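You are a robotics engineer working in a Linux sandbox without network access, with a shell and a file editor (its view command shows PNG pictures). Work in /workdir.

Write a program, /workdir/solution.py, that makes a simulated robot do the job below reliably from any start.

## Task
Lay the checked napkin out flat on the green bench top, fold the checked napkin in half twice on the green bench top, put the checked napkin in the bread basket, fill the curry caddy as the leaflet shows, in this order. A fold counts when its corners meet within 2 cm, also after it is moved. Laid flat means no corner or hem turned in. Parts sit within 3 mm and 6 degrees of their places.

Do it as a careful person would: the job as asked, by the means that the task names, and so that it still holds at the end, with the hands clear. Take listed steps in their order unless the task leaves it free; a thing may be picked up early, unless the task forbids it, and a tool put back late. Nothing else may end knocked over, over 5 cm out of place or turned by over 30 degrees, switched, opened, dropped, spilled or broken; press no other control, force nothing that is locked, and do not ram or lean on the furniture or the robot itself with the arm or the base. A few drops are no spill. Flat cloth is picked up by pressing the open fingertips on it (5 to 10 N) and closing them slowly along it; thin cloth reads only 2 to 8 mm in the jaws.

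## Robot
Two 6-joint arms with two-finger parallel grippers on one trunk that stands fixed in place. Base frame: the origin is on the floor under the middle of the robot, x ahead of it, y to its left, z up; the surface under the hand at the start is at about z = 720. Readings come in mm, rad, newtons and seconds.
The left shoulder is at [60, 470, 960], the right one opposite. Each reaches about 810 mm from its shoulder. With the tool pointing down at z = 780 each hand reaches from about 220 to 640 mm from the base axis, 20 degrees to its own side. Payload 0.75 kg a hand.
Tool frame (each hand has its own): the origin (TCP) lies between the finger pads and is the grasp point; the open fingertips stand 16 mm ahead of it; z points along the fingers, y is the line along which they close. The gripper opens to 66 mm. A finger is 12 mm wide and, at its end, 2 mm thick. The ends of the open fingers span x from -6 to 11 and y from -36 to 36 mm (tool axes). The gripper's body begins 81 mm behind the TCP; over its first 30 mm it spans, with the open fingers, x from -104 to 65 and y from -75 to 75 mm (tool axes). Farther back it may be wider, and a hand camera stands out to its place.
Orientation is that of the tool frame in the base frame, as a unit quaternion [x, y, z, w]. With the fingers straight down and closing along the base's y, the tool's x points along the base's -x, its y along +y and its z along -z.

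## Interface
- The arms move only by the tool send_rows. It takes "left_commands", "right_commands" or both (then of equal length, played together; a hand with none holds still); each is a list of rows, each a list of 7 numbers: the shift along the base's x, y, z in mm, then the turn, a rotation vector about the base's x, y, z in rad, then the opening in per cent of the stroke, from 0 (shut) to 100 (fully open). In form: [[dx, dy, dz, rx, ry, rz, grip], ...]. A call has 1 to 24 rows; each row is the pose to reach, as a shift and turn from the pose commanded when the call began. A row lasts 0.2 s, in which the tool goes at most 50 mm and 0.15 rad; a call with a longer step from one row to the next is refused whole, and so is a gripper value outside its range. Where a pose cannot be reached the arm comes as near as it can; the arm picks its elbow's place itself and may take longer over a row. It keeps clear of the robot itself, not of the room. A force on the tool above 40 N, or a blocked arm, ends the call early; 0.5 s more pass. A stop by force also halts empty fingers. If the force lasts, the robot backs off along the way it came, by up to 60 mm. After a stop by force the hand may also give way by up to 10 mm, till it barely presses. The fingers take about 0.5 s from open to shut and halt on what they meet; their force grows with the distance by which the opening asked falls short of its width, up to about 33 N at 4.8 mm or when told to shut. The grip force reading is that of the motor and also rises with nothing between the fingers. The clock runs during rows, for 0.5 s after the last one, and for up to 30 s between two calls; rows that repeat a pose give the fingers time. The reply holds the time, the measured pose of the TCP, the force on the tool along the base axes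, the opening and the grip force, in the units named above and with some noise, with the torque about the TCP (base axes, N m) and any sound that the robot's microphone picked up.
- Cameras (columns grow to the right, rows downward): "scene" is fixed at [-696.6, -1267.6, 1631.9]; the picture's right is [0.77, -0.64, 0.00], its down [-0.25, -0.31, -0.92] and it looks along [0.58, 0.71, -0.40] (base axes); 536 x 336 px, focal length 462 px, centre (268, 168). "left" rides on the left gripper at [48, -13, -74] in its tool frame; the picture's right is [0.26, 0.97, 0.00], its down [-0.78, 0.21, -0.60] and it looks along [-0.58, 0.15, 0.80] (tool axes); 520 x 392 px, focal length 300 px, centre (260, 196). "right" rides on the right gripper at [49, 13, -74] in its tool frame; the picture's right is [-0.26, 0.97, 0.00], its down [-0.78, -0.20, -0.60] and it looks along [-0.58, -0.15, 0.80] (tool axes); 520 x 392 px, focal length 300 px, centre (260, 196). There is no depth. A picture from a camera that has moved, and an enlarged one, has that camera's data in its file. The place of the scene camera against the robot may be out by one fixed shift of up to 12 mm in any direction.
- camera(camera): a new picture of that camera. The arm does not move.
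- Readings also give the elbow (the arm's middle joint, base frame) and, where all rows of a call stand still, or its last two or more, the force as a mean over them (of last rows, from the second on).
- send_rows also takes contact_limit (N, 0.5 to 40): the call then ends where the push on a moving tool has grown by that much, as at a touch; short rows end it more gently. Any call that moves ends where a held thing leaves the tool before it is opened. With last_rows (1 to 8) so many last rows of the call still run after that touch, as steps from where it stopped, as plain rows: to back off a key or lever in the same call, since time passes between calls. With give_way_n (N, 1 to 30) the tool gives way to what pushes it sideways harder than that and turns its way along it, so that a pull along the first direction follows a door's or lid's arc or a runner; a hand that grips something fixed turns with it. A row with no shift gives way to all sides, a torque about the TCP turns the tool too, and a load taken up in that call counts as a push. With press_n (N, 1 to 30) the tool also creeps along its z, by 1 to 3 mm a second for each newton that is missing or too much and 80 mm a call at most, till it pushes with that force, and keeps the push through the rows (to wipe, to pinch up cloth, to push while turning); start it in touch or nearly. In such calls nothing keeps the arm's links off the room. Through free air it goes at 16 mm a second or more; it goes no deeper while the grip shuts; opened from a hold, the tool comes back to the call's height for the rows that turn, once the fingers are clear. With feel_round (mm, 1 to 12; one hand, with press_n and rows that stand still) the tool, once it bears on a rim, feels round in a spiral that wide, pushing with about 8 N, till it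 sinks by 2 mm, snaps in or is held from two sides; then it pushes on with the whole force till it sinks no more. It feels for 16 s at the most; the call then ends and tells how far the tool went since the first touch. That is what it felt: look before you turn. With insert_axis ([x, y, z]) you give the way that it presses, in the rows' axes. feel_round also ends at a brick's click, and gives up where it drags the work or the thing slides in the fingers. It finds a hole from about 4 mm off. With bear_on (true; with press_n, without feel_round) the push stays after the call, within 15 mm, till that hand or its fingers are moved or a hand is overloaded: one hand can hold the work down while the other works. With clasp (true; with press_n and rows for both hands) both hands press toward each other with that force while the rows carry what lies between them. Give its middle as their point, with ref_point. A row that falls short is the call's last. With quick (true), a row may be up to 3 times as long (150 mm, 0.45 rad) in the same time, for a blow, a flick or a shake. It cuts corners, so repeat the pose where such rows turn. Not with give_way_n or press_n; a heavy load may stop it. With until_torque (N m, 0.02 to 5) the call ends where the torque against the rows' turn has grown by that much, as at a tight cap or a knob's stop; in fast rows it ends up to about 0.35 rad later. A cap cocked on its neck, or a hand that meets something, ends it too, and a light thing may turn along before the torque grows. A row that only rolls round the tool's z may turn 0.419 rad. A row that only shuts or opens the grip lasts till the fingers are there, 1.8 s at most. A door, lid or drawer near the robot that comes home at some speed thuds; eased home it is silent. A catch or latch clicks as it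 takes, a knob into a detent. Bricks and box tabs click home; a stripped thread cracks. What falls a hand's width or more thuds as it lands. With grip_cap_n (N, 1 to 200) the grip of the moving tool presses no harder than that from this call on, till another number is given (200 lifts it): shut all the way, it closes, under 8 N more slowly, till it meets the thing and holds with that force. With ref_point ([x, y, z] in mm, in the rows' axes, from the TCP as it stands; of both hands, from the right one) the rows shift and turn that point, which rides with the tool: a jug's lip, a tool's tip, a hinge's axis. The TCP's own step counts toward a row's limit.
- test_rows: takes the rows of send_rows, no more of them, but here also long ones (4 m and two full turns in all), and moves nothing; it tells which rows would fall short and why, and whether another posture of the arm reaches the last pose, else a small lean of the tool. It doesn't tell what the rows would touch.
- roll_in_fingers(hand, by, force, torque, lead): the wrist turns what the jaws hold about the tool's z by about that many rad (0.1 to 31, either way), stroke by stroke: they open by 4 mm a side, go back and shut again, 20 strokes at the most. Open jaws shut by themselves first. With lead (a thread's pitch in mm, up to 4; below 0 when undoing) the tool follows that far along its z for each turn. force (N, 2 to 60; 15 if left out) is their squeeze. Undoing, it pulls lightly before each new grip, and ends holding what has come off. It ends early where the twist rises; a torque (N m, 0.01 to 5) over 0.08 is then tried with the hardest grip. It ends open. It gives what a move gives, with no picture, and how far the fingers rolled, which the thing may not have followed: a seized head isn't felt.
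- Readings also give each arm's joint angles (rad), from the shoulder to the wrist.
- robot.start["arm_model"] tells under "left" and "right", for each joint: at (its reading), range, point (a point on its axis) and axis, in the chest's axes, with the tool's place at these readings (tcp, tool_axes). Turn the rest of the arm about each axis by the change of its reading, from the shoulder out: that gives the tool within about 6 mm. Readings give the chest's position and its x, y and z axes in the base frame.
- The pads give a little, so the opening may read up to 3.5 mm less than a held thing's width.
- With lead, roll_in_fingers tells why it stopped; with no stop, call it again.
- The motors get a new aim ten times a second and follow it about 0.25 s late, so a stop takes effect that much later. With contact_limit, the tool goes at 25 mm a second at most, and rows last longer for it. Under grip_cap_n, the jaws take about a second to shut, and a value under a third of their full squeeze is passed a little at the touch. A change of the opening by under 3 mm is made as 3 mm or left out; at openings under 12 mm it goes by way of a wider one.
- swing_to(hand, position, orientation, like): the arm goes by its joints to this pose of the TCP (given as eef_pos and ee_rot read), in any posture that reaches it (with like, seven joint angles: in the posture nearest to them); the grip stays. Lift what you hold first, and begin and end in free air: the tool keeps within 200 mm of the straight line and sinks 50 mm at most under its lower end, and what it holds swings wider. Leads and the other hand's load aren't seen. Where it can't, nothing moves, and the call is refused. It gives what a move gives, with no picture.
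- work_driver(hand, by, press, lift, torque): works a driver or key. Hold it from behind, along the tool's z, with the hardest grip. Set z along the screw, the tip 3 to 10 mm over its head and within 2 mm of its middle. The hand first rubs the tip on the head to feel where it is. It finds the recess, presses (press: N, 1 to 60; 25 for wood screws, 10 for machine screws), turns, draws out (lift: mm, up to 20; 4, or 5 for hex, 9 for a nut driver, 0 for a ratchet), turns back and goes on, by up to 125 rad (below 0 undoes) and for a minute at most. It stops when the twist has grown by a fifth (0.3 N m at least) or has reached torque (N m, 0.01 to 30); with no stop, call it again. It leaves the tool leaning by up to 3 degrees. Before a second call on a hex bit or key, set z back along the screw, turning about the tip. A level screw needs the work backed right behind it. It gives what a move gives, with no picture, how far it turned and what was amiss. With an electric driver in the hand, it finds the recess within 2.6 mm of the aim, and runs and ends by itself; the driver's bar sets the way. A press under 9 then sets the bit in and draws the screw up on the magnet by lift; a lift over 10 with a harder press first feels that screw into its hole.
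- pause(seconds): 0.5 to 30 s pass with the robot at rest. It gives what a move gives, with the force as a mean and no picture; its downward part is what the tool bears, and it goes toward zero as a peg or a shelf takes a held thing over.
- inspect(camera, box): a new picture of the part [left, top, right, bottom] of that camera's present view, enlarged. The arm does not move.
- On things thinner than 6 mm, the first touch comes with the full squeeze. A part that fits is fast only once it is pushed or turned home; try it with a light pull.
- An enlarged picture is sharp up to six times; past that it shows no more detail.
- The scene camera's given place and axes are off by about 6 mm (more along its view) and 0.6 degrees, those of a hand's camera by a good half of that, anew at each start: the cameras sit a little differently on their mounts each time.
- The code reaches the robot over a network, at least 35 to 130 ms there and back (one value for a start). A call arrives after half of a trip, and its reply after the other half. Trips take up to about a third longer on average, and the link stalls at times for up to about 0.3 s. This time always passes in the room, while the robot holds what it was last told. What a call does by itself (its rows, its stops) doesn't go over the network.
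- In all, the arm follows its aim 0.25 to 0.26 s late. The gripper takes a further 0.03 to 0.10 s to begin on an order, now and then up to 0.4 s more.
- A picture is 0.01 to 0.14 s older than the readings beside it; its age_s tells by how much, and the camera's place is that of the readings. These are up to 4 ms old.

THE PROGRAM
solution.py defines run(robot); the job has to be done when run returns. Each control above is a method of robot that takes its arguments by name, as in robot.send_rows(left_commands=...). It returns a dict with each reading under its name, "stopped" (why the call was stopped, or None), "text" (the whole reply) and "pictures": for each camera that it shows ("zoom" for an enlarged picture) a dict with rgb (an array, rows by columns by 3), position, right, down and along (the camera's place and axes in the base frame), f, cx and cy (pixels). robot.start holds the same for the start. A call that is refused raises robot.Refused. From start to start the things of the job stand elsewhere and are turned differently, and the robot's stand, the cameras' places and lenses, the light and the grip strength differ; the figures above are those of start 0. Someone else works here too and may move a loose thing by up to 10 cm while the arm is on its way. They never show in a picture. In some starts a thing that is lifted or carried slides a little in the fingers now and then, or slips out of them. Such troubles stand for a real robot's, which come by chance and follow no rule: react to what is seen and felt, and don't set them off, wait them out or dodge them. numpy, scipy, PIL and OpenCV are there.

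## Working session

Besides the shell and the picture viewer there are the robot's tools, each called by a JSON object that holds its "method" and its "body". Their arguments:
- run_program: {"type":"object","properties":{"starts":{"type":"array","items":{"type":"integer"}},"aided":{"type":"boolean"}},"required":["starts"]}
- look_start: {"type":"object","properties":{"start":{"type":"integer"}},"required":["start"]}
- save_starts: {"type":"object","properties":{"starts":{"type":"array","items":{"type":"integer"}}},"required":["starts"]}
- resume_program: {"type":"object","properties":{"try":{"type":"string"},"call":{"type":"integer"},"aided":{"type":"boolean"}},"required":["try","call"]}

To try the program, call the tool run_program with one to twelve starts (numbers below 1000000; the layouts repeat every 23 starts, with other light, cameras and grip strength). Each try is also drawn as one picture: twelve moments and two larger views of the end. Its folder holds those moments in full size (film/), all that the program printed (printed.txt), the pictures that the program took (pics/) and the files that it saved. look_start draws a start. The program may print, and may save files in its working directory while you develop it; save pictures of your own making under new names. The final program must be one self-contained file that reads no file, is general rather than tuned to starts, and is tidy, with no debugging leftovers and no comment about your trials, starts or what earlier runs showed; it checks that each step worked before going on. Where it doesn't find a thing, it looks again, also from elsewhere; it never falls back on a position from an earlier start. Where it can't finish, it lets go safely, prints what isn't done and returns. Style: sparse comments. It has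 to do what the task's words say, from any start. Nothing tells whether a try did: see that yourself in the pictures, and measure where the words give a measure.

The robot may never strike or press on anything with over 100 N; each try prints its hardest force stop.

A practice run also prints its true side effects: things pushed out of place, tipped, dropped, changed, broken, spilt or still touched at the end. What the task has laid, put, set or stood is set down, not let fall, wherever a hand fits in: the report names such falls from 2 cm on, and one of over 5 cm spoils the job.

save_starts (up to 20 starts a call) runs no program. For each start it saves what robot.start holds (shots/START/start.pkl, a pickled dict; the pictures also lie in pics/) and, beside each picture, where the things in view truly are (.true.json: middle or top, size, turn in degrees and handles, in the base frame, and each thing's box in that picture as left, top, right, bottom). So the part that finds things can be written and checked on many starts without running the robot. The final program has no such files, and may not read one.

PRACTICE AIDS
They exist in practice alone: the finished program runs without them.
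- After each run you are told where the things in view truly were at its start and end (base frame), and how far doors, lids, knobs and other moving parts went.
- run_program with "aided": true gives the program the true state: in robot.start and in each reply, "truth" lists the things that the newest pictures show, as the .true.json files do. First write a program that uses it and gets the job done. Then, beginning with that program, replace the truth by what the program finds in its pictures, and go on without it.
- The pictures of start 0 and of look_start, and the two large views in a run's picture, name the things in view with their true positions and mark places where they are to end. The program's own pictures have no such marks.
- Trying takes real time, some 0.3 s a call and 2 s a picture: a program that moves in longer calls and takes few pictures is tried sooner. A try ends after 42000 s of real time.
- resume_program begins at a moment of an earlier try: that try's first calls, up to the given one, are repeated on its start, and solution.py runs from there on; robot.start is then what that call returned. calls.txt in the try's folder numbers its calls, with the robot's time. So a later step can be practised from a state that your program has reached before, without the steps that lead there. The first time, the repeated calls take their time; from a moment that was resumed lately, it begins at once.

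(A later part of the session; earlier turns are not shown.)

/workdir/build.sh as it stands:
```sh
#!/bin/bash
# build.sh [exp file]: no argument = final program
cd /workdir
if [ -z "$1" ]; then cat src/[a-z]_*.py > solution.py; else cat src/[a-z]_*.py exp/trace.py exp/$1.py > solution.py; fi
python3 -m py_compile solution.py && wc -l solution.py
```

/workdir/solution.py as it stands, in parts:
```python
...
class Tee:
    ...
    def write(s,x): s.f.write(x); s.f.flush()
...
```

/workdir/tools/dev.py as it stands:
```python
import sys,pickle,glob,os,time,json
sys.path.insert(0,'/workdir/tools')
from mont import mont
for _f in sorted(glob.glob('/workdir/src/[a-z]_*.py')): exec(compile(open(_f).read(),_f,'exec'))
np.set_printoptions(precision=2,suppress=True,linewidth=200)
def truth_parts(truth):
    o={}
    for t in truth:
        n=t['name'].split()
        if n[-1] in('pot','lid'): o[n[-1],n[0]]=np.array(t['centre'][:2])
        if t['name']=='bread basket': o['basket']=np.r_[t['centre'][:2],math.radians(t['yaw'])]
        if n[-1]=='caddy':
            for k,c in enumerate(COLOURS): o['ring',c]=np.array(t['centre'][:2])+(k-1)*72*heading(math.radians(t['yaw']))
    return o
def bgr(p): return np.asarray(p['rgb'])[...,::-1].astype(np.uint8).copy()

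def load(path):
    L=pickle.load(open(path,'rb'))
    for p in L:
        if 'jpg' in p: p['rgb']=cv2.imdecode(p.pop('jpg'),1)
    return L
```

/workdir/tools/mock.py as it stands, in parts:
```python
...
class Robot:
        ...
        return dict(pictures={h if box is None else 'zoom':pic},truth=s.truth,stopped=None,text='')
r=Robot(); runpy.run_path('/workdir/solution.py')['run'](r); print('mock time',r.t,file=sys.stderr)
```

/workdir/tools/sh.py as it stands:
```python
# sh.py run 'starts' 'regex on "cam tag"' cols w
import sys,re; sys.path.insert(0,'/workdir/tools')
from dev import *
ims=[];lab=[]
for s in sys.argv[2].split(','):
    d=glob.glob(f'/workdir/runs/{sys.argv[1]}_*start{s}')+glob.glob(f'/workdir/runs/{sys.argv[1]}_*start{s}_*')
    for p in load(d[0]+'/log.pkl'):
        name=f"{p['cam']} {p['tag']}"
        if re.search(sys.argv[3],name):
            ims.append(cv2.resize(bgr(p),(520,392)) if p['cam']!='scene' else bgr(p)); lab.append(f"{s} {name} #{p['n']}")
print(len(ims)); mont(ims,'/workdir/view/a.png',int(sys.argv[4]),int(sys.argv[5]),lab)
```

```bash
cd /workdir && python3 - <<'E'
s=open('tools/mock.py').read()
s=s.replace("r=Robot(); runpy.run_path('/workdir/solution.py')['run'](r)","""r=Robot(); NS={}; exec(compile(open('/workdir/solution.py').read(),'solution.py','exec'),NS)
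def tolerant(cls,name):
    f=getattr(NS[cls],name)
    def w(*a,**k):
        try: return f(*a,**k)
        except NS['Failed'] as e: print('MOCK ignores',e)
    setattr(NS[cls],name,w)
for c in (('Basket','slide'),('Parts','seat'),('Parts','move_aside')): tolerant(*c)
NS['run'](r)""")
open('tools/mock.py','w').write(s)
E
./build.sh t1; for s in 0 7; do (time python3 tools/mock.py $s) 2>&1 | tail -8; cut -c1-220 /tmp/mock_start$s/log.txt | head -70; done
```

```text
1514 solution.py
MOCK near limit left [287.1 544.7 749.6] [-0.3  0.3  2.6  0.1  0.3 -0.1]
MOCK near limit left [287.  544.6 749.5] [-0.3  0.3  2.6  0.1  0.3 -0.1]
MOCK near limit left [287.  544.6 749.5] [-0.3  0.3  2.6  0.1  0.3 -0.1]
mock time 425.49999999999926

real	0m51.566s
user	0m51.473s
sys	0m0.636s
survey t=10 8 164.0 [380.  20.] [ 429.7 -248.5    0.1]
 look #20-26 t=13 () -> Cloth(0.27)
NAP look #26 [[197, 65, 11], [293, 20, 1], [413, 67, 8], [273, 223, 23]] 0.27 top 60.0 sides [106, 129, 210, 175] diag 216 205
     seen [[202, 86], [260, -18], [414, 84], [298, 260]] box [208.8 243.3] gaps [103.   24.7  37.   27.4]
 find #26-28 t=15 () -> [ 437.6 -248.4    0.2]
  find #28-30 t=16 () -> [ 437.5 -248.8    0.2]
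  find #36-39 t=25 () -> [ 432.  -264.3    0.2]
  find #45-48 t=35 () -> [ 437.2 -249.1    0.2]
  find #54-57 t=44 () -> [ 432.1 -264.3    0.2]
 slide #28-63 t=51 ([ 437.6 -309.9    0. ] Cloth(0.27)) -> EXC
MOCK ignores the basket could not be slid to its place
    touch l [277.9  65.3 -10.8] F[0 0 0] o60.0
   pinch #63-69 t=60 ({left:([280.  70.] 0.50)} {left:-0.00}) -> None
    up l [282.1  73.5  44.2] F[0 0 0] o2.0
NAP up #70 [[280, 200, 1], [280, -100, 1], [580, -100, 1], [580, 200, 1]] 0.27 top 60.0 sides [300, 300, 300, 300] diag 424 424
   drop #71-73 t=63 () -> None
  pull #63-73 t=63 (Cloth(0.27) [343.   37.3]) -> None
  look #73-80 t=68 () -> Cloth(0.27)
NAP look #80 [[280, 200, 1], [280, -100, 1], [580, -100, 1], [580, 200, 1]] 0.27 top 60.0 sides [300, 300, 300, 300] diag 424 424
     seen [[202, 86], [258, -18], [414, 84], [298, 260]] box [207.1 245.1] gaps [103.9  25.1  37.9  27.5]
    touch l [279.8  66.3 -10.8] F[0 0 0] o60.0
   pinch #80-86 t=77 ({left:([280.  70.] 0.50)} {left:-0.00}) -> None
    up l [282.1  73.5  44.2] F[0 0 0] o2.0
NAP up #87 [[280, 200, 1], [280, -100, 1], [580, -100, 1], [580, 200, 1]] 0.27 top 60.0 sides [300, 300, 300, 300] diag 424 424
   drop #88-90 t=80 () -> None
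  pull #80-90 t=80 (Cloth(0.27) [342.8  37. ]) -> None
  look #90-97 t=85 () -> Cloth(0.27)
NAP look #97 [[280, 200, 1], [280, -100, 1], [580, -100, 1], [580, 200, 1]] 0.27 top 60.0 sides [300, 300, 300, 300] diag 424 424
     seen [[202, 86], [258, -18], [414, 84], [298, 260]] box [207.1 245.1] gaps [103.9  25.1  37.9  27.5]
 make_room #63-97 t=85 (Cloth(0.27)) -> Cloth(0.27)
  find #97-99 t=87 () -> [ 437.2 -249.1    0.2]
 slide #97-99 t=87 ([ 437.6 -248.4    0.2] Cloth(0.27)) -> None
   spot #101-102 t=91 ((pot yellow) [291.7 344.9 762. ]) -> None
   search #102-104 t=93 ((pot yellow)) -> None
   spot #105-106 t=95 ((pot yellow) [282.7 314.6 762. ]) -> None
   search #106-110 t=98 ((pot yellow)) -> None
   spot #111-112 t=100 ((pot yellow) [289.6 313.9 762. ]) -> None
   search #112-116 t=103 ((pot yellow)) -> None
   spot #117-118 t=105 ((pot yellow) [289.6 313.9 762. ]) -> None
   search #118-122 t=108 ((pot yellow)) -> None
   spot #123-124 t=109 ((pot yellow) [289.6 313.9 762. ]) -> None
   search #124-128 t=112 ((pot yellow)) -> None
   spot #129-130 t=114 ((pot yellow) [289.6 313.9 762. ]) -> None
   search #130-134 t=117 ((pot yellow)) -> None
   spot #135-136 t=119 ((pot yellow) [289.6 313.9 762. ]) -> None
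   search #136-140 t=122 ((pot yellow)) -> None
  pick #100-140 t=122 ((pot yellow) None) -> EXC
 seat #100-140 t=122 ((pot yellow)) -> EXC
MOCK ignores the yellow pot could not be lifted
   spot #141-142 t=124 ((pot red) [216.3 421.8 762. ]) -> [205.5 425.4 741.8]
      vs truth [-7.5  1.4  0.8]
   spot #143-144 t=125 ((pot red) [205.5 425.4 741.8]) -> [202.2 426.2 735. ]
      vs truth [-10.8   2.2  -6. ]
  pick #140-148 t=128 ((pot red) None) -> (-0.24 [  2.4  -0.  -18.5])
    spot #150-150 t=131 ((pot red) [421.9 413.7 870.3] _) -> None
   in_hand #150-150 t=131 ((pot red) [  2.4  -0.  -18.5] _) -> [  2.4  -0.  -18.5]
   spot #150-150 t=131 ((ring red) [385.6 418.1 744. ] _) -> [388.3 423.5 733.7]
    touch l [390.  422.8  -5.6] F[0 0 0] o46.0
  put #148-159 t=138 ((pot red) (-0.24 [  2.4  -0.  -18.5]) [385.6 418.1 772. ] ((ring red) [385.6 418.1 744. ])) -> [388.3 423.5 761.7]
    put end l [406.9 419.9  67.8] F[0 0 0] o66.0
  spot #159-160 t=138 ((pot red) [388.3 423.5 761.7]) -> [386.3 422.  755.3]
      vs truth [173.3  -2.   14.3]
   spot #162-163 t=140 ((pot red) [386.3 422.  755.3]) -> [378.2 422.1 765.6]
      vs truth [165.2  -1.9  24.6]
   spot #164-165 t=141 ((pot red) [378.2 422.1 765.6]) -> [377.4 423.  753.7]
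      vs truth [164.4  -1.   12.7]
  pick #160-172 t=147 ((pot red) 35.31) -> (0 [  3.8   0.  -17.9])
    spot #174-174 t=148 ((pot red) [422.3 414.1 868.5] _) -> None
   in_hand #174-174 t=148 ((pot red) [  3.8   0.  -17.9] _) -> [  3.8   0.  -17.9]
   spot #174-174 t=148 ((ring red) [385.6 418.1 744. ] _) -> None
MOCK near limit left [573.6 199.7 736. ] [ 0.5  1.1  0.7 -0.   1.3  0. ]
MOCK near limit left [592.1 333.4 736. ] [ 0.3  1.2  0.8 -0.2  1.4 -0.9]
MOCK near limit left [592.1 333.4 736. ] [ 0.3  1.2  0.8 -0.2  1.4 -0.9]
mock time 659.9000000000013

real	0m36.971s
user	0m37.077s
sys	0m0.588s
survey t=10 9 200.0 [380. -50.] [ 375.3 -240.4    0.4]
 look #20-23 t=11 () -> Cloth(0.18)
NAP look #23 [[304, 88, 1], [358, -7, 1], [472, 5, 1], [349, 89, 9]] 0.18 top 80.0 sides [109, 114, 149, 45] diag 187 96
     seen [[306, 93], [331, -36], [478, 13], [411, 158]] box [171.7 163.1] gaps [39.6 24.1 17.9 11.7]
 find #23-25 t=13 () -> [ 374.4 -277.5    0.4]
  find #25-27 t=15 () -> [ 370.7 -268.2    0.4]
  find #33-36 t=24 () -> [ 371.2 -267.9    0.4]
  find #42-45 t=34 () -> [ 371.1 -268.2    0.4]
  find #51-54 t=44 () -> [ 371.3 -267.9    0.4]
 slide #25-60 t=51 ([ 374.4 -379.9    0. ] Cloth(0.18)) -> EXC
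MOCK ignores the basket could not be slid to its place
    spot #63-64 t=56 ((lid yellow) [305.2 157.  728.5]) -> [297.5 155.3 726.7]
      vs truth [ 4.5 -5.7 -5.3]
    spot #65-66 t=58 ((lid yellow) [297.5 155.3 726.7]) -> [297.7 156.4 725.6]
      vs truth [ 4.7 -4.6 -6.4]
   pick #62-73 t=63 ((lid yellow)) -> (0 [-4.8 -0.   3.3])
     spot #75-75 t=65 ((lid yellow) [299.2 214.  849.2] _) -> None
    in_hand #75-75 t=65 ((lid yellow) [-4.8 -0.   3.3] _) -> [-4.8 -0.   3.3]
    touch l [298.9 211.9   1.4] F[0 0 0] o13.0
   put #73-81 t=70 ((lid yellow) (0 [-4.8 -0.   3.3]) [300.  212.  728.5]) -> [300.  212.  728.5]
    put end l [300.3 212.7  76.3] F[0 0 0] o66.0
  move_aside #62-81 t=70 ((lid yellow) [380. -50.] Cloth(0.18)) -> None
  look #81-84 t=73 () -> Cloth(0.18)
NAP look #84 [[280, 200, 1], [280, -100, 1], [580, -100, 1], [580, 200, 1]] 0.18 top 80.0 sides [300, 300, 300, 300] diag 424 424
     seen [[306, 93], [337, -38], [478, 11], [409, 160]] box [171.5 164.2] gaps [39.9 24.  17.8 12. ]
    spot #85-86 t=76 ((lid yellow) [300.6 169.1 728.5]) -> [297.5 156.8 725.7]
      vs truth [ 4.5 -4.2 -6.3]
    spot #87-88 t=77 ((lid yellow) [297.5 156.8 725.7]) -> [297.7 156.1 725.1]
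      vs truth [ 4.7 -4.9 -6.9]
   pick #84-95 t=82 ((lid yellow)) -> (0 [ 2.7 -0.   6.1])
     spot #97-97 t=84 ((lid yellow) [299.7 214.5 846.4] _) -> None
    in_hand #97-97 t=84 ((lid yellow) [ 2.7 -0.   6.1] _) -> [ 2.7 -0.   6.1]
    touch l [303.5 207.    1.5] F[0 0 0] o13.0
   put #95-103 t=89 ((lid yellow) (0 [ 2.7 -0.   6.1]) [300.  212.  728.5]) -> [300.  212.  728.5]
    put end l [305.5 207.2  76.6] F[0 0 0] o66.0
  move_aside #84-103 t=89 ((lid yellow) [380. -50.] Cloth(0.18)) -> None
  look #103-106 t=92 () -> Cloth(0.18)
NAP look #106 [[280, 200, 1], [280, -100, 1], [580, -100, 1], [580, 200, 1]] 0.18 top 80.0 sides [300, 300, 300, 300] diag 424 424
     seen [[306, 93], [337, -38], [478, 11], [409, 160]] box [171.5 164.2] gaps [40.1 24.  17.8 12. ]
    spot #107-108 t=95 ((lid yellow) [300.6 168.9 728.5]) -> [297.4 156.8 726.1]
      vs truth [ 4.4 -4.2 -5.9]
    spot #109-110 t=96 ((lid yellow) [297.4 156.8 726.1]) -> [297.6 156.2 725.4]
      vs truth [ 4.6 -4.8 -6.6]
   pick #106-117 t=101 ((lid yellow)) -> (0 [ 2.7 -0.   6.1])
     spot #119-119 t=103 ((lid yellow) [299.7 214.5 846.4] _) -> None
    in_hand #119-119 t=103 ((lid yellow) [ 2.7 -0.   6.1] _) -> [ 2.7 -0.   6.1]
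    touch l [303.5 207.    1.5] F[0 0 0] o13.0
   put #117-125 t=109 ((lid yellow) (0 [ 2.7 -0.   6.1]) [300.  212.  728.5]) -> [300.  212.  728.5]
    put end l [305.5 207.2  76.6] F[0 0 0] o66.0
  move_aside #106-125 t=109 ((lid yellow) [380. -50.] Cloth(0.18)) -> None
  look #125-128 t=111 () -> Cloth(0.18)
NAP look #128 [[280, 200, 1], [280, -100, 1], [580, -100, 1], [580, 200, 1]] 0.18 top 80.0 sides [300, 300, 300, 300] diag 424 424
     seen [[306, 93], [337, -38], [478, 11], [409, 160]] box [171.5 164.2] gaps [40.1 24.  17.8 12. ]
    spot #129-130 t=114 ((lid yellow) [300.6 168.9 728.5]) -> [297.4 156.8 726.1]
      vs truth [ 4.4 -4.2 -5.9]
    spot #131-132 t=115 ((lid yellow) [297.4 156.8 726.1]) -> [297.6 156.2 725.4]
      vs truth [ 4.6 -4.8 -6.6]
   pick #128-139 t=121 ((lid yellow)) -> (0 [ 2.7 -0.   6.1])
     spot #141-141 t=122 ((lid yellow) [299.7 214.5 846.4] _) -> None
    in_hand #141-141 t=122 ((lid yellow) [ 2.7 -0.   6.1] _) -> [ 2.7 -0.   6.1]
    touch l [303.5 207.    1.5] F[0 0 0] o13.0
   put #139-147 t=127 ((lid yellow) (0 [ 2.7 -0.   6.1]) [300.  212.  728.5]) -> [300.  212.  728.5]
    put end l [305.5 207.2  76.6] F[0 0 0] o66.0
  move_aside #128-147 t=127 ((lid yellow) [380. -50.] Cloth(0.18)) -> None
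  look #147-150 t=130 () -> Cloth(0.18)
NAP look #150 [[280, 200, 1], [280, -100, 1], [580, -100, 1], [580, 200, 1]] 0.18 top 80.0 sides [300, 300, 300, 300] diag 424 424
     seen [[306, 93], [337, -38], [478, 11], [409, 160]] box [171.5 164.2] gaps [40.1 24.  17.8 12. ]
    spot #151-152 t=133 ((lid yellow) [300.6 168.9 728.5]) -> [297.4 156.8 726.1]
      vs truth [ 4.4 -4.2 -5.9]
    spot #153-154 t=134 ((lid yellow) [297.4 156.8 726.1]) -> [297.6 156.2 725.3]
```

{"method": "run_program", "body": {"starts": [0,1,2,4,7,10], "aided": true}}

```text
start 0: the program ran to its end; ended at 215 s after 201 calls; force stops 0; side effects: none; picture: runs/017_start0/film.png
truly, at the start (base frame, mm): checked napkin middle [293.0, 69.0, 738.0], its own corners [[197.0, 65.0, 731.0], [293.0, 20.0, 721.0], [413.0, 67.0, 728.0], [273.0, 223.0, 743.0]], 27% lying open; green bench top top [490.0, 63.0, 720.0], turned -90.0 degrees; roti basket top [432.0, -257.0, 724.0], turned -83.0 degrees; curry caddy middle [389.0, 420.0, 732.0], turned -93.0 degrees; yellow dhal pot middle [288.0, 315.0, 741.0], turned 100.0 degrees; green chutney pot middle [504.0, 396.0, 741.0], turned 67.0 degrees; green pot lid middle [288.0, 542.0, 732.0], turned -163.0 degrees; bread basket middle [432.0, -257.0, 737.0], turned -83.0 degrees; leaflet middle [673.0, 330.0, 853.0], turned -97.0 degrees
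truly, at the end (base frame, mm): checked napkin middle [318.0, -19.0, 737.0], its own corners [[250.0, -2.0, 721.0], [330.0, -69.0, 721.0], [399.0, 43.0, 721.0], [238.0, 115.0, 721.0]], 27% lying open; green bench top top [490.0, 63.0, 720.0], turned -90.0 degrees; roti basket top [434.0, -253.0, 724.0], turned -84.0 degrees; curry caddy middle [386.0, 420.0, 732.0], turned -95.0 degrees; yellow dhal pot middle [392.0, 491.0, 753.0], turned 138.0 degrees; yellow pot lid middle [464.0, 270.0, 732.0], turned 65.0 degrees; red curry pot middle [387.0, 420.0, 753.0], turned 118.0 degrees; green chutney pot middle [383.0, 345.0, 762.0], turned 102.0 degrees; bread basket middle [434.0, -253.0, 737.0], turned -84.0 degrees; leaflet middle [673.0, 330.0, 853.0], turned -97.0 degrees
truly, parts that move: desk fan speed dial turns from 0 (shut) to 120 (open) degrees: 0 at the start, 0 to 0 on the way, 0 at the end
EXCEPTION

start 1: the program ran to its end; ended at 165 s after 158 calls; force stops 0; side effects: none; picture: runs/017_start1/film.png
truly, at the start (base frame, mm): checked napkin middle [491.0, 12.0, 736.0], its own corners [[390.0, 54.0, 721.0], [454.0, -44.0, 721.0], [602.0, -44.0, 721.0], [570.0, 167.0, 721.0]], 35% lying open; green bench top top [590.0, 63.0, 720.0], turned -90.0 degrees; roti basket top [425.0, -248.0, 724.0], turned -69.0 degrees; curry caddy middle [535.0, 383.0, 732.0], turned -82.0 degrees; yellow dhal pot middle [399.0, 363.0, 741.0], turned -122.0 degrees; yellow pot lid middle [291.0, 274.0, 732.0], turned 116.0 degrees; red curry pot middle [423.0, 189.0, 741.0], turned -35.0 degrees; red pot lid middle [280.0, 496.0, 732.0], turned 16.0 degrees; green chutney pot middle [371.0, 466.0, 741.0], turned -122.0 degrees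; green pot lid middle [310.0, 367.0, 732.0], turned -85.0 degrees; bread basket middle [425.0, -248.0, 737.0], turned -69.0 degrees
truly, at the end (base frame, mm): checked napkin middle [491.0, 12.0, 736.0], its own corners [[390.0, 54.0, 721.0], [454.0, -44.0, 721.0], [602.0, -44.0, 721.0], [570.0, 167.0, 721.0]], 35% lying open; green bench top top [590.0, 63.0, 720.0], turned -90.0 degrees; roti basket top [425.0, -250.0, 724.0], turned -72.0 degrees; curry caddy middle [535.0, 383.0, 732.0], turned -82.0 degrees; yellow dhal pot middle [528.0, 454.0, 762.0], turned -115.0 degrees; yellow pot lid middle [291.0, 274.0, 732.0], turned 116.0 degrees; red curry pot middle [424.0, 271.0, 741.0], turned -26.0 degrees; red pot lid middle [280.0, 496.0, 732.0], turned 16.0 degrees; green chutney pot middle [371.0, 466.0, 741.0], turned -122.0 degrees; green pot lid middle [310.0, 367.0, 732.0], turned -85.0 degrees; bread basket middle [425.0, -250.0, 737.0], turned -72.0 degrees; leaflet middle [763.0, 271.0, 853.0], turned -95.0 degrees
truly, parts that move: desk fan speed dial turns from 0 (shut) to 120 (open) degrees: 0 at the start, 0 to 0 on the way, 0 at the end
EXCEPTION

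start 2: the program ran to its end; ended at 192 s after 182 calls; force stops 0; side effects: none; picture: runs/017_start2/film.png
truly, at the start (base frame, mm): checked napkin middle [413.0, 53.0, 741.0], its own corners [[310.0, 75.0, 721.0], [386.0, 5.0, 720.0], [525.0, 5.0, 721.0], [408.0, 103.0, 734.0]], 21% lying open; green bench top top [540.0, 113.0, 720.0], turned -90.0 degrees; roti basket top [484.0, -252.0, 724.0], turned -122.0 degrees; curry caddy middle [513.0, 512.0, 732.0], turned -1.0 degrees; yellow dhal pot middle [266.0, 585.0, 741.0], turned 102.0 degrees; yellow pot lid middle [543.0, 352.0, 732.0], turned -40.0 degrees; red curry pot middle [372.0, 245.0, 741.0], turned -47.0 degrees; red pot lid middle [266.0, 352.0, 732.0], turned 79.0 degrees; green chutney pot middle [330.0, 497.0, 741.0], turned 140.0 degrees; green pot lid middle [243.0, 464.0, 732.0], turned -87.0 degrees; bread basket middle [484.0, -252.0, 737.0], turned -122.0 degrees
truly, at the end (base frame, mm): checked napkin middle [413.0, 53.0, 741.0], its own corners [[310.0, 75.0, 721.0], [386.0, 5.0, 720.0], [525.0, 5.0, 721.0], [408.0, 103.0, 734.0]], 21% lying open; green bench top top [540.0, 113.0, 720.0], turned -90.0 degrees; roti basket top [483.0, -252.0, 724.0], turned -122.0 degrees; curry caddy middle [513.0, 513.0, 732.0], turned -1.0 degrees; yellow dhal pot middle [441.0, 514.0, 753.0], turned -162.0 degrees; yellow pot lid middle [543.0, 352.0, 732.0], turned -40.0 degrees; red curry pot middle [515.0, 512.0, 761.0], turned -11.0 degrees; red pot lid middle [266.0, 352.0, 732.0], turned 79.0 degrees; green chutney pot middle [330.0, 497.0, 741.0], turned 140.0 degrees; green pot lid middle [243.0, 464.0, 732.0], turned -87.0 degrees; bread basket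 middle [483.0, -252.0, 737.0], turned -122.0 degrees; leaflet middle [771.0, 406.0, 853.0], turned -89.0 degrees
EXCEPTION

start 4: the program ran to its end; ended at 209 s after 191 calls; force stops 0; side effects: none; picture: runs/017_start4/film.png
truly, at the start (base frame, mm): checked napkin middle [442.0, 44.0, 740.0], its own corners [[331.0, 49.0, 721.0], [405.0, -35.0, 721.0], [536.0, -22.0, 721.0], [422.0, 104.0, 722.0]], 22% lying open; green bench top top [590.0, 63.0, 720.0], turned -90.0 degrees; roti basket top [416.0, -272.0, 724.0], turned -80.0 degrees; curry caddy middle [546.0, 392.0, 732.0], turned 112.0 degrees; yellow dhal pot middle [361.0, 393.0, 741.0], turned 100.0 degrees; yellow pot lid middle [291.0, 159.0, 732.0], turned -17.0 degrees; red curry pot middle [381.0, 294.0, 741.0], turned -109.0 degrees; red pot lid middle [379.0, 591.0, 732.0], turned -169.0 degrees; green chutney pot middle [367.0, 511.0, 741.0], turned 15.0 degrees; green pot lid middle [284.0, 303.0, 732.0], turned 18.0 degrees; bread basket middle [416.0, -272.0, 737.0], turned -80.0 degrees
truly, at the end (base frame, mm): checked napkin middle [442.0, 44.0, 740.0], its own corners [[331.0, 49.0, 721.0], [405.0, -35.0, 721.0], [536.0, -22.0, 721.0], [422.0, 104.0, 722.0]], 22% lying open; green bench top top [590.0, 63.0, 720.0], turned -90.0 degrees; roti basket top [416.0, -274.0, 724.0], turned -80.0 degrees; curry caddy middle [546.0, 391.0, 732.0], turned 112.0 degrees; yellow dhal pot middle [572.0, 324.0, 753.0], turned 34.0 degrees; yellow pot lid middle [472.0, 272.0, 732.0], turned 15.0 degrees; red curry pot middle [546.0, 390.0, 753.0], turned -115.0 degrees; red pot lid middle [379.0, 591.0, 732.0], turned -169.0 degrees; green chutney pot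 middle [524.0, 456.0, 763.0], turned -38.0 degrees; green pot lid middle [284.0, 303.0, 732.0], turned 18.0 degrees; bread basket middle [416.0, -274.0, 737.0], turned -80.0 degrees; leaflet middle [745.0, 408.0, 853.0], turned -92.0 degrees
truly, parts that move: desk fan speed dial turns from 0 (shut) to 120 (open) degrees: 0 at the start, 0 to 0 on the way, 0 at the end
EXCEPTION

start 7: the program ran to its end; ended at 93 s after 79 calls; force stops 4, the hardest at 64 N; side effects: none; picture: runs/017_start7/film.png
truly, at the start (base frame, mm): checked napkin middle [382.0, 44.0, 746.0], its own corners [[304.0, 88.0, 721.0], [358.0, -7.0, 721.0], [472.0, 5.0, 721.0], [349.0, 89.0, 729.0]], 18% lying open; green bench top top [540.0, 63.0, 720.0], turned -90.0 degrees; roti basket top [369.0, -233.0, 724.0], turned -68.0 degrees; curry caddy middle [571.0, 270.0, 732.0], turned 78.0 degrees; yellow dhal pot middle [389.0, 407.0, 741.0], turned -100.0 degrees; yellow pot lid middle [293.0, 161.0, 732.0], turned -43.0 degrees; red curry pot middle [383.0, 233.0, 741.0], turned -50.0 degrees; red pot lid middle [243.0, 469.0, 732.0], turned -17.0 degrees; green chutney pot middle [322.0, 558.0, 741.0], turned -45.0 degrees; green pot lid middle [243.0, 301.0, 732.0], turned -52.0 degrees; bread basket middle [369.0, -233.0, 737.0], turned -68.0 degrees; leaflet middle [762.0, 353.0, 853.0], turned -87.0 degrees
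truly, at the end (base frame, mm): checked napkin middle [382.0, 44.0, 746.0], its own corners [[304.0, 88.0, 721.0], [358.0, -7.0, 721.0], [472.0, 5.0, 721.0], [349.0, 89.0, 729.0]], 18% lying open; green bench top top [540.0, 63.0, 720.0], turned -90.0 degrees; roti basket top [372.0, -375.0, 724.0], turned -89.0 degrees; curry caddy middle [571.0, 270.0, 732.0], turned 78.0 degrees; yellow dhal pot middle [389.0, 407.0, 741.0], turned -100.0 degrees; yellow pot lid middle [297.0, 214.0, 732.0], turned -37.0 degrees; red curry pot middle [383.0, 233.0, 741.0], turned -50.0 degrees; red pot lid middle [243.0, 469.0, 732.0], turned -17.0 degrees; green chutney pot middle [322.0, 558.0, 741.0], turned -45.0 degrees; green pot lid middle [243.0, 301.0, 732.0], turned -52.0 degrees; bread basket middle [372.0, -375.0, 737.0], turned -89.0 degrees; desk fan middle [604.0, -788.0, 1049.0], turned -70.0 degrees
EXCEPTION

start 10: the program ran to its end; ended at 232 s after 212 calls; force stops 0; side effects: none; picture: runs/017_start10/film.png
truly, at the start (base frame, mm): checked napkin middle [444.0, 55.0, 739.0], its own corners [[378.0, 92.0, 725.0], [399.0, -36.0, 721.0], [522.0, -16.0, 721.0], [476.0, 213.0, 738.0]], 26% lying open; green bench top top [590.0, 63.0, 720.0], turned -90.0 degrees; roti basket top [521.0, -205.0, 724.0], turned -56.0 degrees; curry caddy middle [507.0, 327.0, 732.0], turned -92.0 degrees; yellow dhal pot middle [356.0, 362.0, 741.0], turned -79.0 degrees; yellow pot lid middle [280.0, 109.0, 732.0], turned 7.0 degrees; red curry pot middle [387.0, 446.0, 741.0], turned -147.0 degrees; red pot lid middle [385.0, 225.0, 732.0], turned 159.0 degrees; green chutney pot middle [311.0, 576.0, 741.0], turned -25.0 degrees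; green pot lid middle [485.0, 525.0, 732.0], turned -61.0 degrees; bread basket middle [521.0, -205.0, 737.0], turned -56.0 degrees
truly, at the end (base frame, mm): checked napkin middle [444.0, 55.0, 739.0], its own corners [[378.0, 92.0, 725.0], [399.0, -36.0, 721.0], [522.0, -16.0, 721.0], [476.0, 213.0, 738.0]], 26% lying open; green bench top top [590.0, 63.0, 720.0], turned -90.0 degrees; roti basket top [523.0, -201.0, 724.0], turned -58.0 degrees; curry caddy middle [507.0, 326.0, 732.0], turned -92.0 degrees; yellow dhal pot middle [510.0, 398.0, 753.0], turned -35.0 degrees; yellow pot lid middle [313.0, 275.0, 732.0], turned 26.0 degrees; red curry pot middle [507.0, 326.0, 753.0], turned 171.0 degrees; red pot lid middle [403.0, 269.0, 732.0], turned 166.0 degrees; green chutney pot middle [504.0, 255.0, 760.0], turned 64.0 degrees; green pot lid middle [485.0, 525.0, 732.0], turned -61.0 degrees; leaflet middle [735.0, 288.0, 853.0], turned -93.0 degrees; bread basket middle [523.0, -201.0, 737.0], turned -58.0 degrees
truly, parts that move: desk fan speed dial turns from 0 (shut) to 120 (open) degrees: 0 at the start, 0 to 0 on the way, 0 at the end
EXCEPTION
```

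```bash
cd /workdir && cut -c1-200 runs/017_start1/log.txt | head -90; echo ------; tail -32 runs/017_start7/log.txt | cut -c1-220
```

```text
survey t=12 9 248.0 [425.  20.] [ 424.3 -247.1    0.4]
 look #20-26 t=25 () -> Cloth(0.34)
NAP look #26 [[390, 54, 1], [454, -44, 1], [602, -44, 1], [570, 167, 1]] 0.35 top 62.0 sides [117, 148, 213, 212] diag 233 240
     seen [[384, 50], [440, -90], [624, 22], [566, 168]] box [276.6 201.7] gaps [48.3 57.5 62.6 11.3]
 find #26-28 t=28 () -> [ 424.5 -247.5    0.3]
  find #28-30 t=29 () -> [ 424.3 -247.2    0.3]
  find #36-39 t=43 () -> [ 424.3 -311.4    0. ]
 slide #28-39 t=43 ([ 424.5 -309.9    0. ] Cloth(0.34)) -> None
    spot #41-42 t=48 ((pot red) [420.2 189.  762. ]) -> [419.7 188.6 762.2]
      vs truth [-3.3 -0.4 21.2]
    spot #43-44 t=49 ((pot red) [419.7 188.6 762.2]) -> [419.7 188.7 761.7]
      vs truth [-3.3 -0.3 20.7]
   pick #40-48 t=54 ((pot red)) -> (0 [ -0.8   0.  -20.8])
     spot #50-50 t=55 ((pot red) [423.  270.8 880.5] _) -> [422.4 270.2 880.5]
      vs truth [-3.6 -0.8 21.5]
    in_hand #50-50 t=55 ((pot red) [ -0.8   0.  -20.8] _) -> [ -0.5  -0.8 -20.8]
    touch l [420.6 271.2  21.3] F[-3.9  3.1  4.5] o47.3
   put #48-56 t=62 ((pot red) (0 [ -0.8   0.  -20.8]) [420. 272. 762.]) -> [420. 272. 762.]
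    put end l [417.8 271.2  86.8] F[-0.2 -0.4 -1.8] o66.0
  move_aside #40-56 t=62 ((pot red) [425.  20.] Cloth(0.34)) -> None
   ! call 57 t=64.3 make_room.look ['left hand out of reach, approached as far as the arm can: row 9 (row 9: the arm is stretched; short by 16.0 mm and 0.07 rad)']
  look #56-64 t=71 () -> Cloth(0.34)
NAP look #64 [[390, 54, 1], [454, -44, 1], [602, -44, 1], [570, 167, 1]] 0.35 top 62.0 sides [117, 148, 213, 212] diag 233 240
     seen [[384, 52], [440, -90], [624, 22], [566, 168]] box [275.9 202.3] gaps [47.  56.3 63.1 12. ]
 make_room #39-64 t=71 (Cloth(0.34)) -> Cloth(0.34)
  find #64-66 t=74 () -> [ 424.3 -311.     0. ]
  find #72-75 t=89 () -> [ 424.8 -248.1    0.3]
 slide #64-75 t=89 ([ 424.5 -247.5    0.3] Cloth(0.34)) -> None
   spot #77-78 t=94 ((pot yellow) [396.2 361.8 762. ]) -> [395.9 362.1 763.1]
      vs truth [-3.1 -0.9 22.1]
   spot #79-80 t=95 ((pot yellow) [395.9 362.1 763.1]) -> [395.7 362.  763.1]
      vs truth [-3.3 -1.  22.1]
  pick #76-85 t=100 ((pot yellow) None) -> (0 [  1.3  -0.  -19.9])
    spot #87-87 t=102 ((pot yellow) [559.1 451.  872.8] _) -> [559.1 450.6 872.7]
      vs truth [-2.9 -2.4 21.7]
   in_hand #87-87 t=102 ((pot yellow) [  1.3  -0.  -19.9] _) -> [  1.2  -0.5 -19.7]
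   spot #87-87 t=102 ((ring yellow) [520.2 452.6 744. ] _) -> [522.9 452.6 748.5]
    touch l [525.9 451.4  44.8] F[-3.4  0.9  6.3] o47.3
  put #85-95 t=111 ((pot yellow) (0 [  1.3  -0.  -19.9]) [520.2 452.6 772. ] ((ring yellow) [520.2 452.6 744. ])) -> [522.9 452.6 776.5]
    put end l [524.2 451.8 108.4] F[-0.2  0.5 -2.6] o66.0
  spot #95-96 t=111 ((pot yellow) [522.9 452.6 776.5]) -> [515.9 455.2 781.6]
      vs truth [-7.1 -0.8 23.6]
   spot #97-98 t=112 ((pot yellow) [515.9 455.2 781.6]) -> [515.9 455.2 782.8]
      vs truth [-7.1 -0.8 24.8]
   spot #99-100 t=113 ((pot yellow) [515.9 455.2 782.8]) -> [515.6 455.1 781.9]
      vs truth [-7.4 -0.9 23.9]
  pick #96-104 t=118 ((pot yellow) 61.60) -> (0 [  0.2   0.  -18.8])
    spot #106-106 t=119 ((pot yellow) [559.2 451.6 879.1] _) -> [557.5 451.1 877.2]
      vs truth [-10.5  -1.9  22.2]
   in_hand #106-106 t=119 ((pot yellow) [  0.2   0.  -18.8] _) -> [  1.8  -0.5 -16.9]
   spot #106-106 t=119 ((ring yellow) [520.2 452.6 744. ] _) -> [522.1 452.6 749. ]
    touch l [525.5 451.8  49.3] F[-2.5  0.1  7.8] o47.1
  put #104-115 t=128 ((pot yellow) (0 [  0.2   0.  -18.8]) [520.2 452.6 772. ] ((ring yellow) [520.2 452.6 744. ])) -> [522.1 452.6 777. ]
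    put end l [524.5 454.1 114.5] F[ 0.1 -0.6 -2.2] o66.0
  spot #115-116 t=128 ((pot yellow) [522.1 452.6 777. ]) -> [515.5 454.1 780.1]
      vs truth [-11.5   0.1  19.1]
   spot #117-118 t=130 ((pot yellow) [515.5 454.1 780.1]) -> [515.4 454.6 779.6]
      vs truth [-11.6   0.6  18.6]
   spot #119-120 t=131 ((pot yellow) [515.4 454.6 779.6]) -> [514.5 453.9 781.2]
      vs truth [-12.5  -0.1  20.2]
  pick #116-124 t=135 ((pot yellow) 60.11) -> (0 [ -1.1   0.  -19.9])
    spot #126-126 t=137 ((pot yellow) [558.2 451.7 879.5] _) -> [568.3 453.6 877.3]
      vs truth [-1.7  0.6 17.3]
   in_hand #126-126 t=137 ((pot yellow) [ -1.1   0.  -19.9] _) -> [-11.2   2.2 -17.6]
   spot #126-126 t=137 ((ring yellow) [520.2 452.6 744. ] _) -> [522.1 452.8 749.4]
    touch l [514.3 453.6  41.2] F[-0.1  0.4  3.2] o46.2
  put #124-135 t=146 ((pot yellow) (0 [ -1.1   0.  -19.9]) [520.2 452.6 772. ] ((ring yellow) [520.2 452.6 744. ])) -> [522.1 452.8 777.4]
    put end l [511.7 452.8 103.7] F[-0.4 -0.3 -1.9] o66.0
  spot #135-136 t=146 ((pot yellow) [522.1 452.8 777.4]) -> [514.8 453.6 783.7]
      vs truth [-13.2  -0.4  21.7]
   spot #137-138 t=148 ((pot yellow) [514.8 453.6 783.7]) -> [515.7 454.1 779.9]
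      vs truth [-12.3   0.1  17.9]
   spot #139-140 t=149 ((pot yellow) [515.7 454.1 779.9]) -> [515.3 454.  781.6]
      vs truth [-12.7   0.   19.6]
  pick #136-147 t=156 ((pot yellow) 63.69) -> (0 [ -3.1  -0.  -19. ])
    spot #149-149 t=157 ((pot yellow) [560.6 451.9 880.7] _) -> [570.2 452.4 878.9]
      vs truth [-2.8  0.4 17.9]
   in_hand #149-149 t=157 ((pot yellow) [ -3.1  -0.  -19. ] _) -> [-12.7   0.9 -17.2]
   spot #149-149 t=157 ((ring yellow) [520.2 452.6 744. ] _) -> [522.1 452.5 748.5]
    touch l [513.2 453.5  42.5] F[-0.9 -0.   5.4] o45.8
  put #147-157 t=165 ((pot yellow) (0 [ -3.1  -0.  -19. ]) [520.2 452.6 772. ] ((ring yellow) [520.2 452.6 744. ])) -> [522.1 452.5 776.5]
    put end l [510.3 453.5 103.9] F[-0.4 -0.6 -3. ] o65.8
  spot #157-158 t=165 ((pot yellow) [522.1 452.5 776.5]) -> [515.1 454.1 781.7]
      vs truth [-12.9   0.1  19.7]
 seat #76-158 t=165 ((pot yellow)) -> EXC
Traceback (most recent call last):
  File "solution.py", line 1494, in run
    try: body(rig)
         ~~~~^^^^^
  File "solution.py", line 1513, in body
------
    put end l [297.7 211.8  77. ] F[ 0.5  0.7 -2.3] o66.0
  move_aside #37-53 t=62 ((lid yellow) [385. -50.] Cloth(0.18)) -> None
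  look #53-56 t=65 () -> Cloth(0.18)
NAP look #56 [[304, 88, 1], [358, -7, 1], [472, 5, 1], [349, 89, 9]] 0.18 top 80.0 sides [109, 114, 149, 45] diag 187 96
     seen [[304, 83], [331, -44], [474, 1], [405, 150]] box [171.  163.8] gaps [39.8 24.9 19.6 12.3]
 make_room #36-56 t=65 (Cloth(0.18)) -> Cloth(0.18)
  find #56-58 t=67 () -> [ 373.1 -378.6    0. ]
   ! call 61 t=71.6 slide ['stopped in row 4 (right hand): the force on the tool passed its limit at 64 N (the readings are from after the stop); the commanded pose is now the me']
  find #61-64 t=74 () -> [ 373.4 -378.8    0. ]
   ! call 67 t=78.5 slide ['stopped in row 4 (right hand): the force on the tool passed its limit at 49 N (the readings are from after the stop); the commanded pose is now the me']
  find #67-70 t=81 () -> [ 373.1 -378.8    0. ]
   ! call 73 t=85.5 slide ['stopped in row 4 (right hand): the force on the tool passed its limit at 54 N (the readings are from after the stop); the commanded pose is now the me']
  find #73-76 t=88 () -> [ 373.  -378.3    0. ]
   ! call 79 t=92.5 slide ['stopped in row 3 (right hand): the force on the tool passed its limit at 63 N (the readings are from after the stop); the commanded pose is now the me']
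 slide #56-79 t=92 ([ 370.4 -235.8    0.4] Cloth(0.18)) -> EXC
Traceback (most recent call last):
  File "solution.py", line 1494, in run
    try: body(rig)
         ~~~~^^^^^
  File "solution.py", line 1512, in body
    basket.put_back(cloth); rig.home(['right'])
    ~~~~~~~~~~~~~~~^^^^^^^
  File "solution.py", line 1104, in put_back
    self.slide(self.place, cloth)
    ~~~~~~~~~~^^^^^^^^^^^^^^^^^^^
  File "solution.py", line 1460, in w
    try: r=f(self,*a,**k); return r
           ~^^^^^^^^^^^^^
  File "solution.py", line 1092, in slide
    raise Failed("the basket could not be slid to its place")
<run_path>.Failed: the basket could not be slid to its place
END t=92 real 291
```

```bash
cd /workdir && python3 tools/sh.py 017 '1' 'left (put|pick.spot|seat)' 5 380 && grep -h END runs/017_*/log.txt; sed -n 58,62p runs/017_start7/calls.txt | cut -c1-400; grep -n "slide\|find" runs/017_start7/log.txt | head -5
```

```text
18
END t=215 real 987
END t=165 real 588
END t=232 real 842
END t=192 real 682
END t=208 real 742
END t=92 real 291
58 67.4 s camera
59 69.2 s send_rows
60 70.1 s send_rows
61 71.6 s send_rows
62 72.6 s send_rows
5: find #23-25 t=27 () -> [ 370.4 -235.8    0.4]
6:  find #25-27 t=28 () -> [ 370.3 -236.     0.4]
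7:  find #33-36 t=43 () -> [ 372.8 -377.7    0. ]
8: slide #25-36 t=43 ([ 370.4 -379.9   -0. ] Cloth(0.18)) -> None
25:  find #56-58 t=67 () -> [ 373.1 -378.6    0. ]
```

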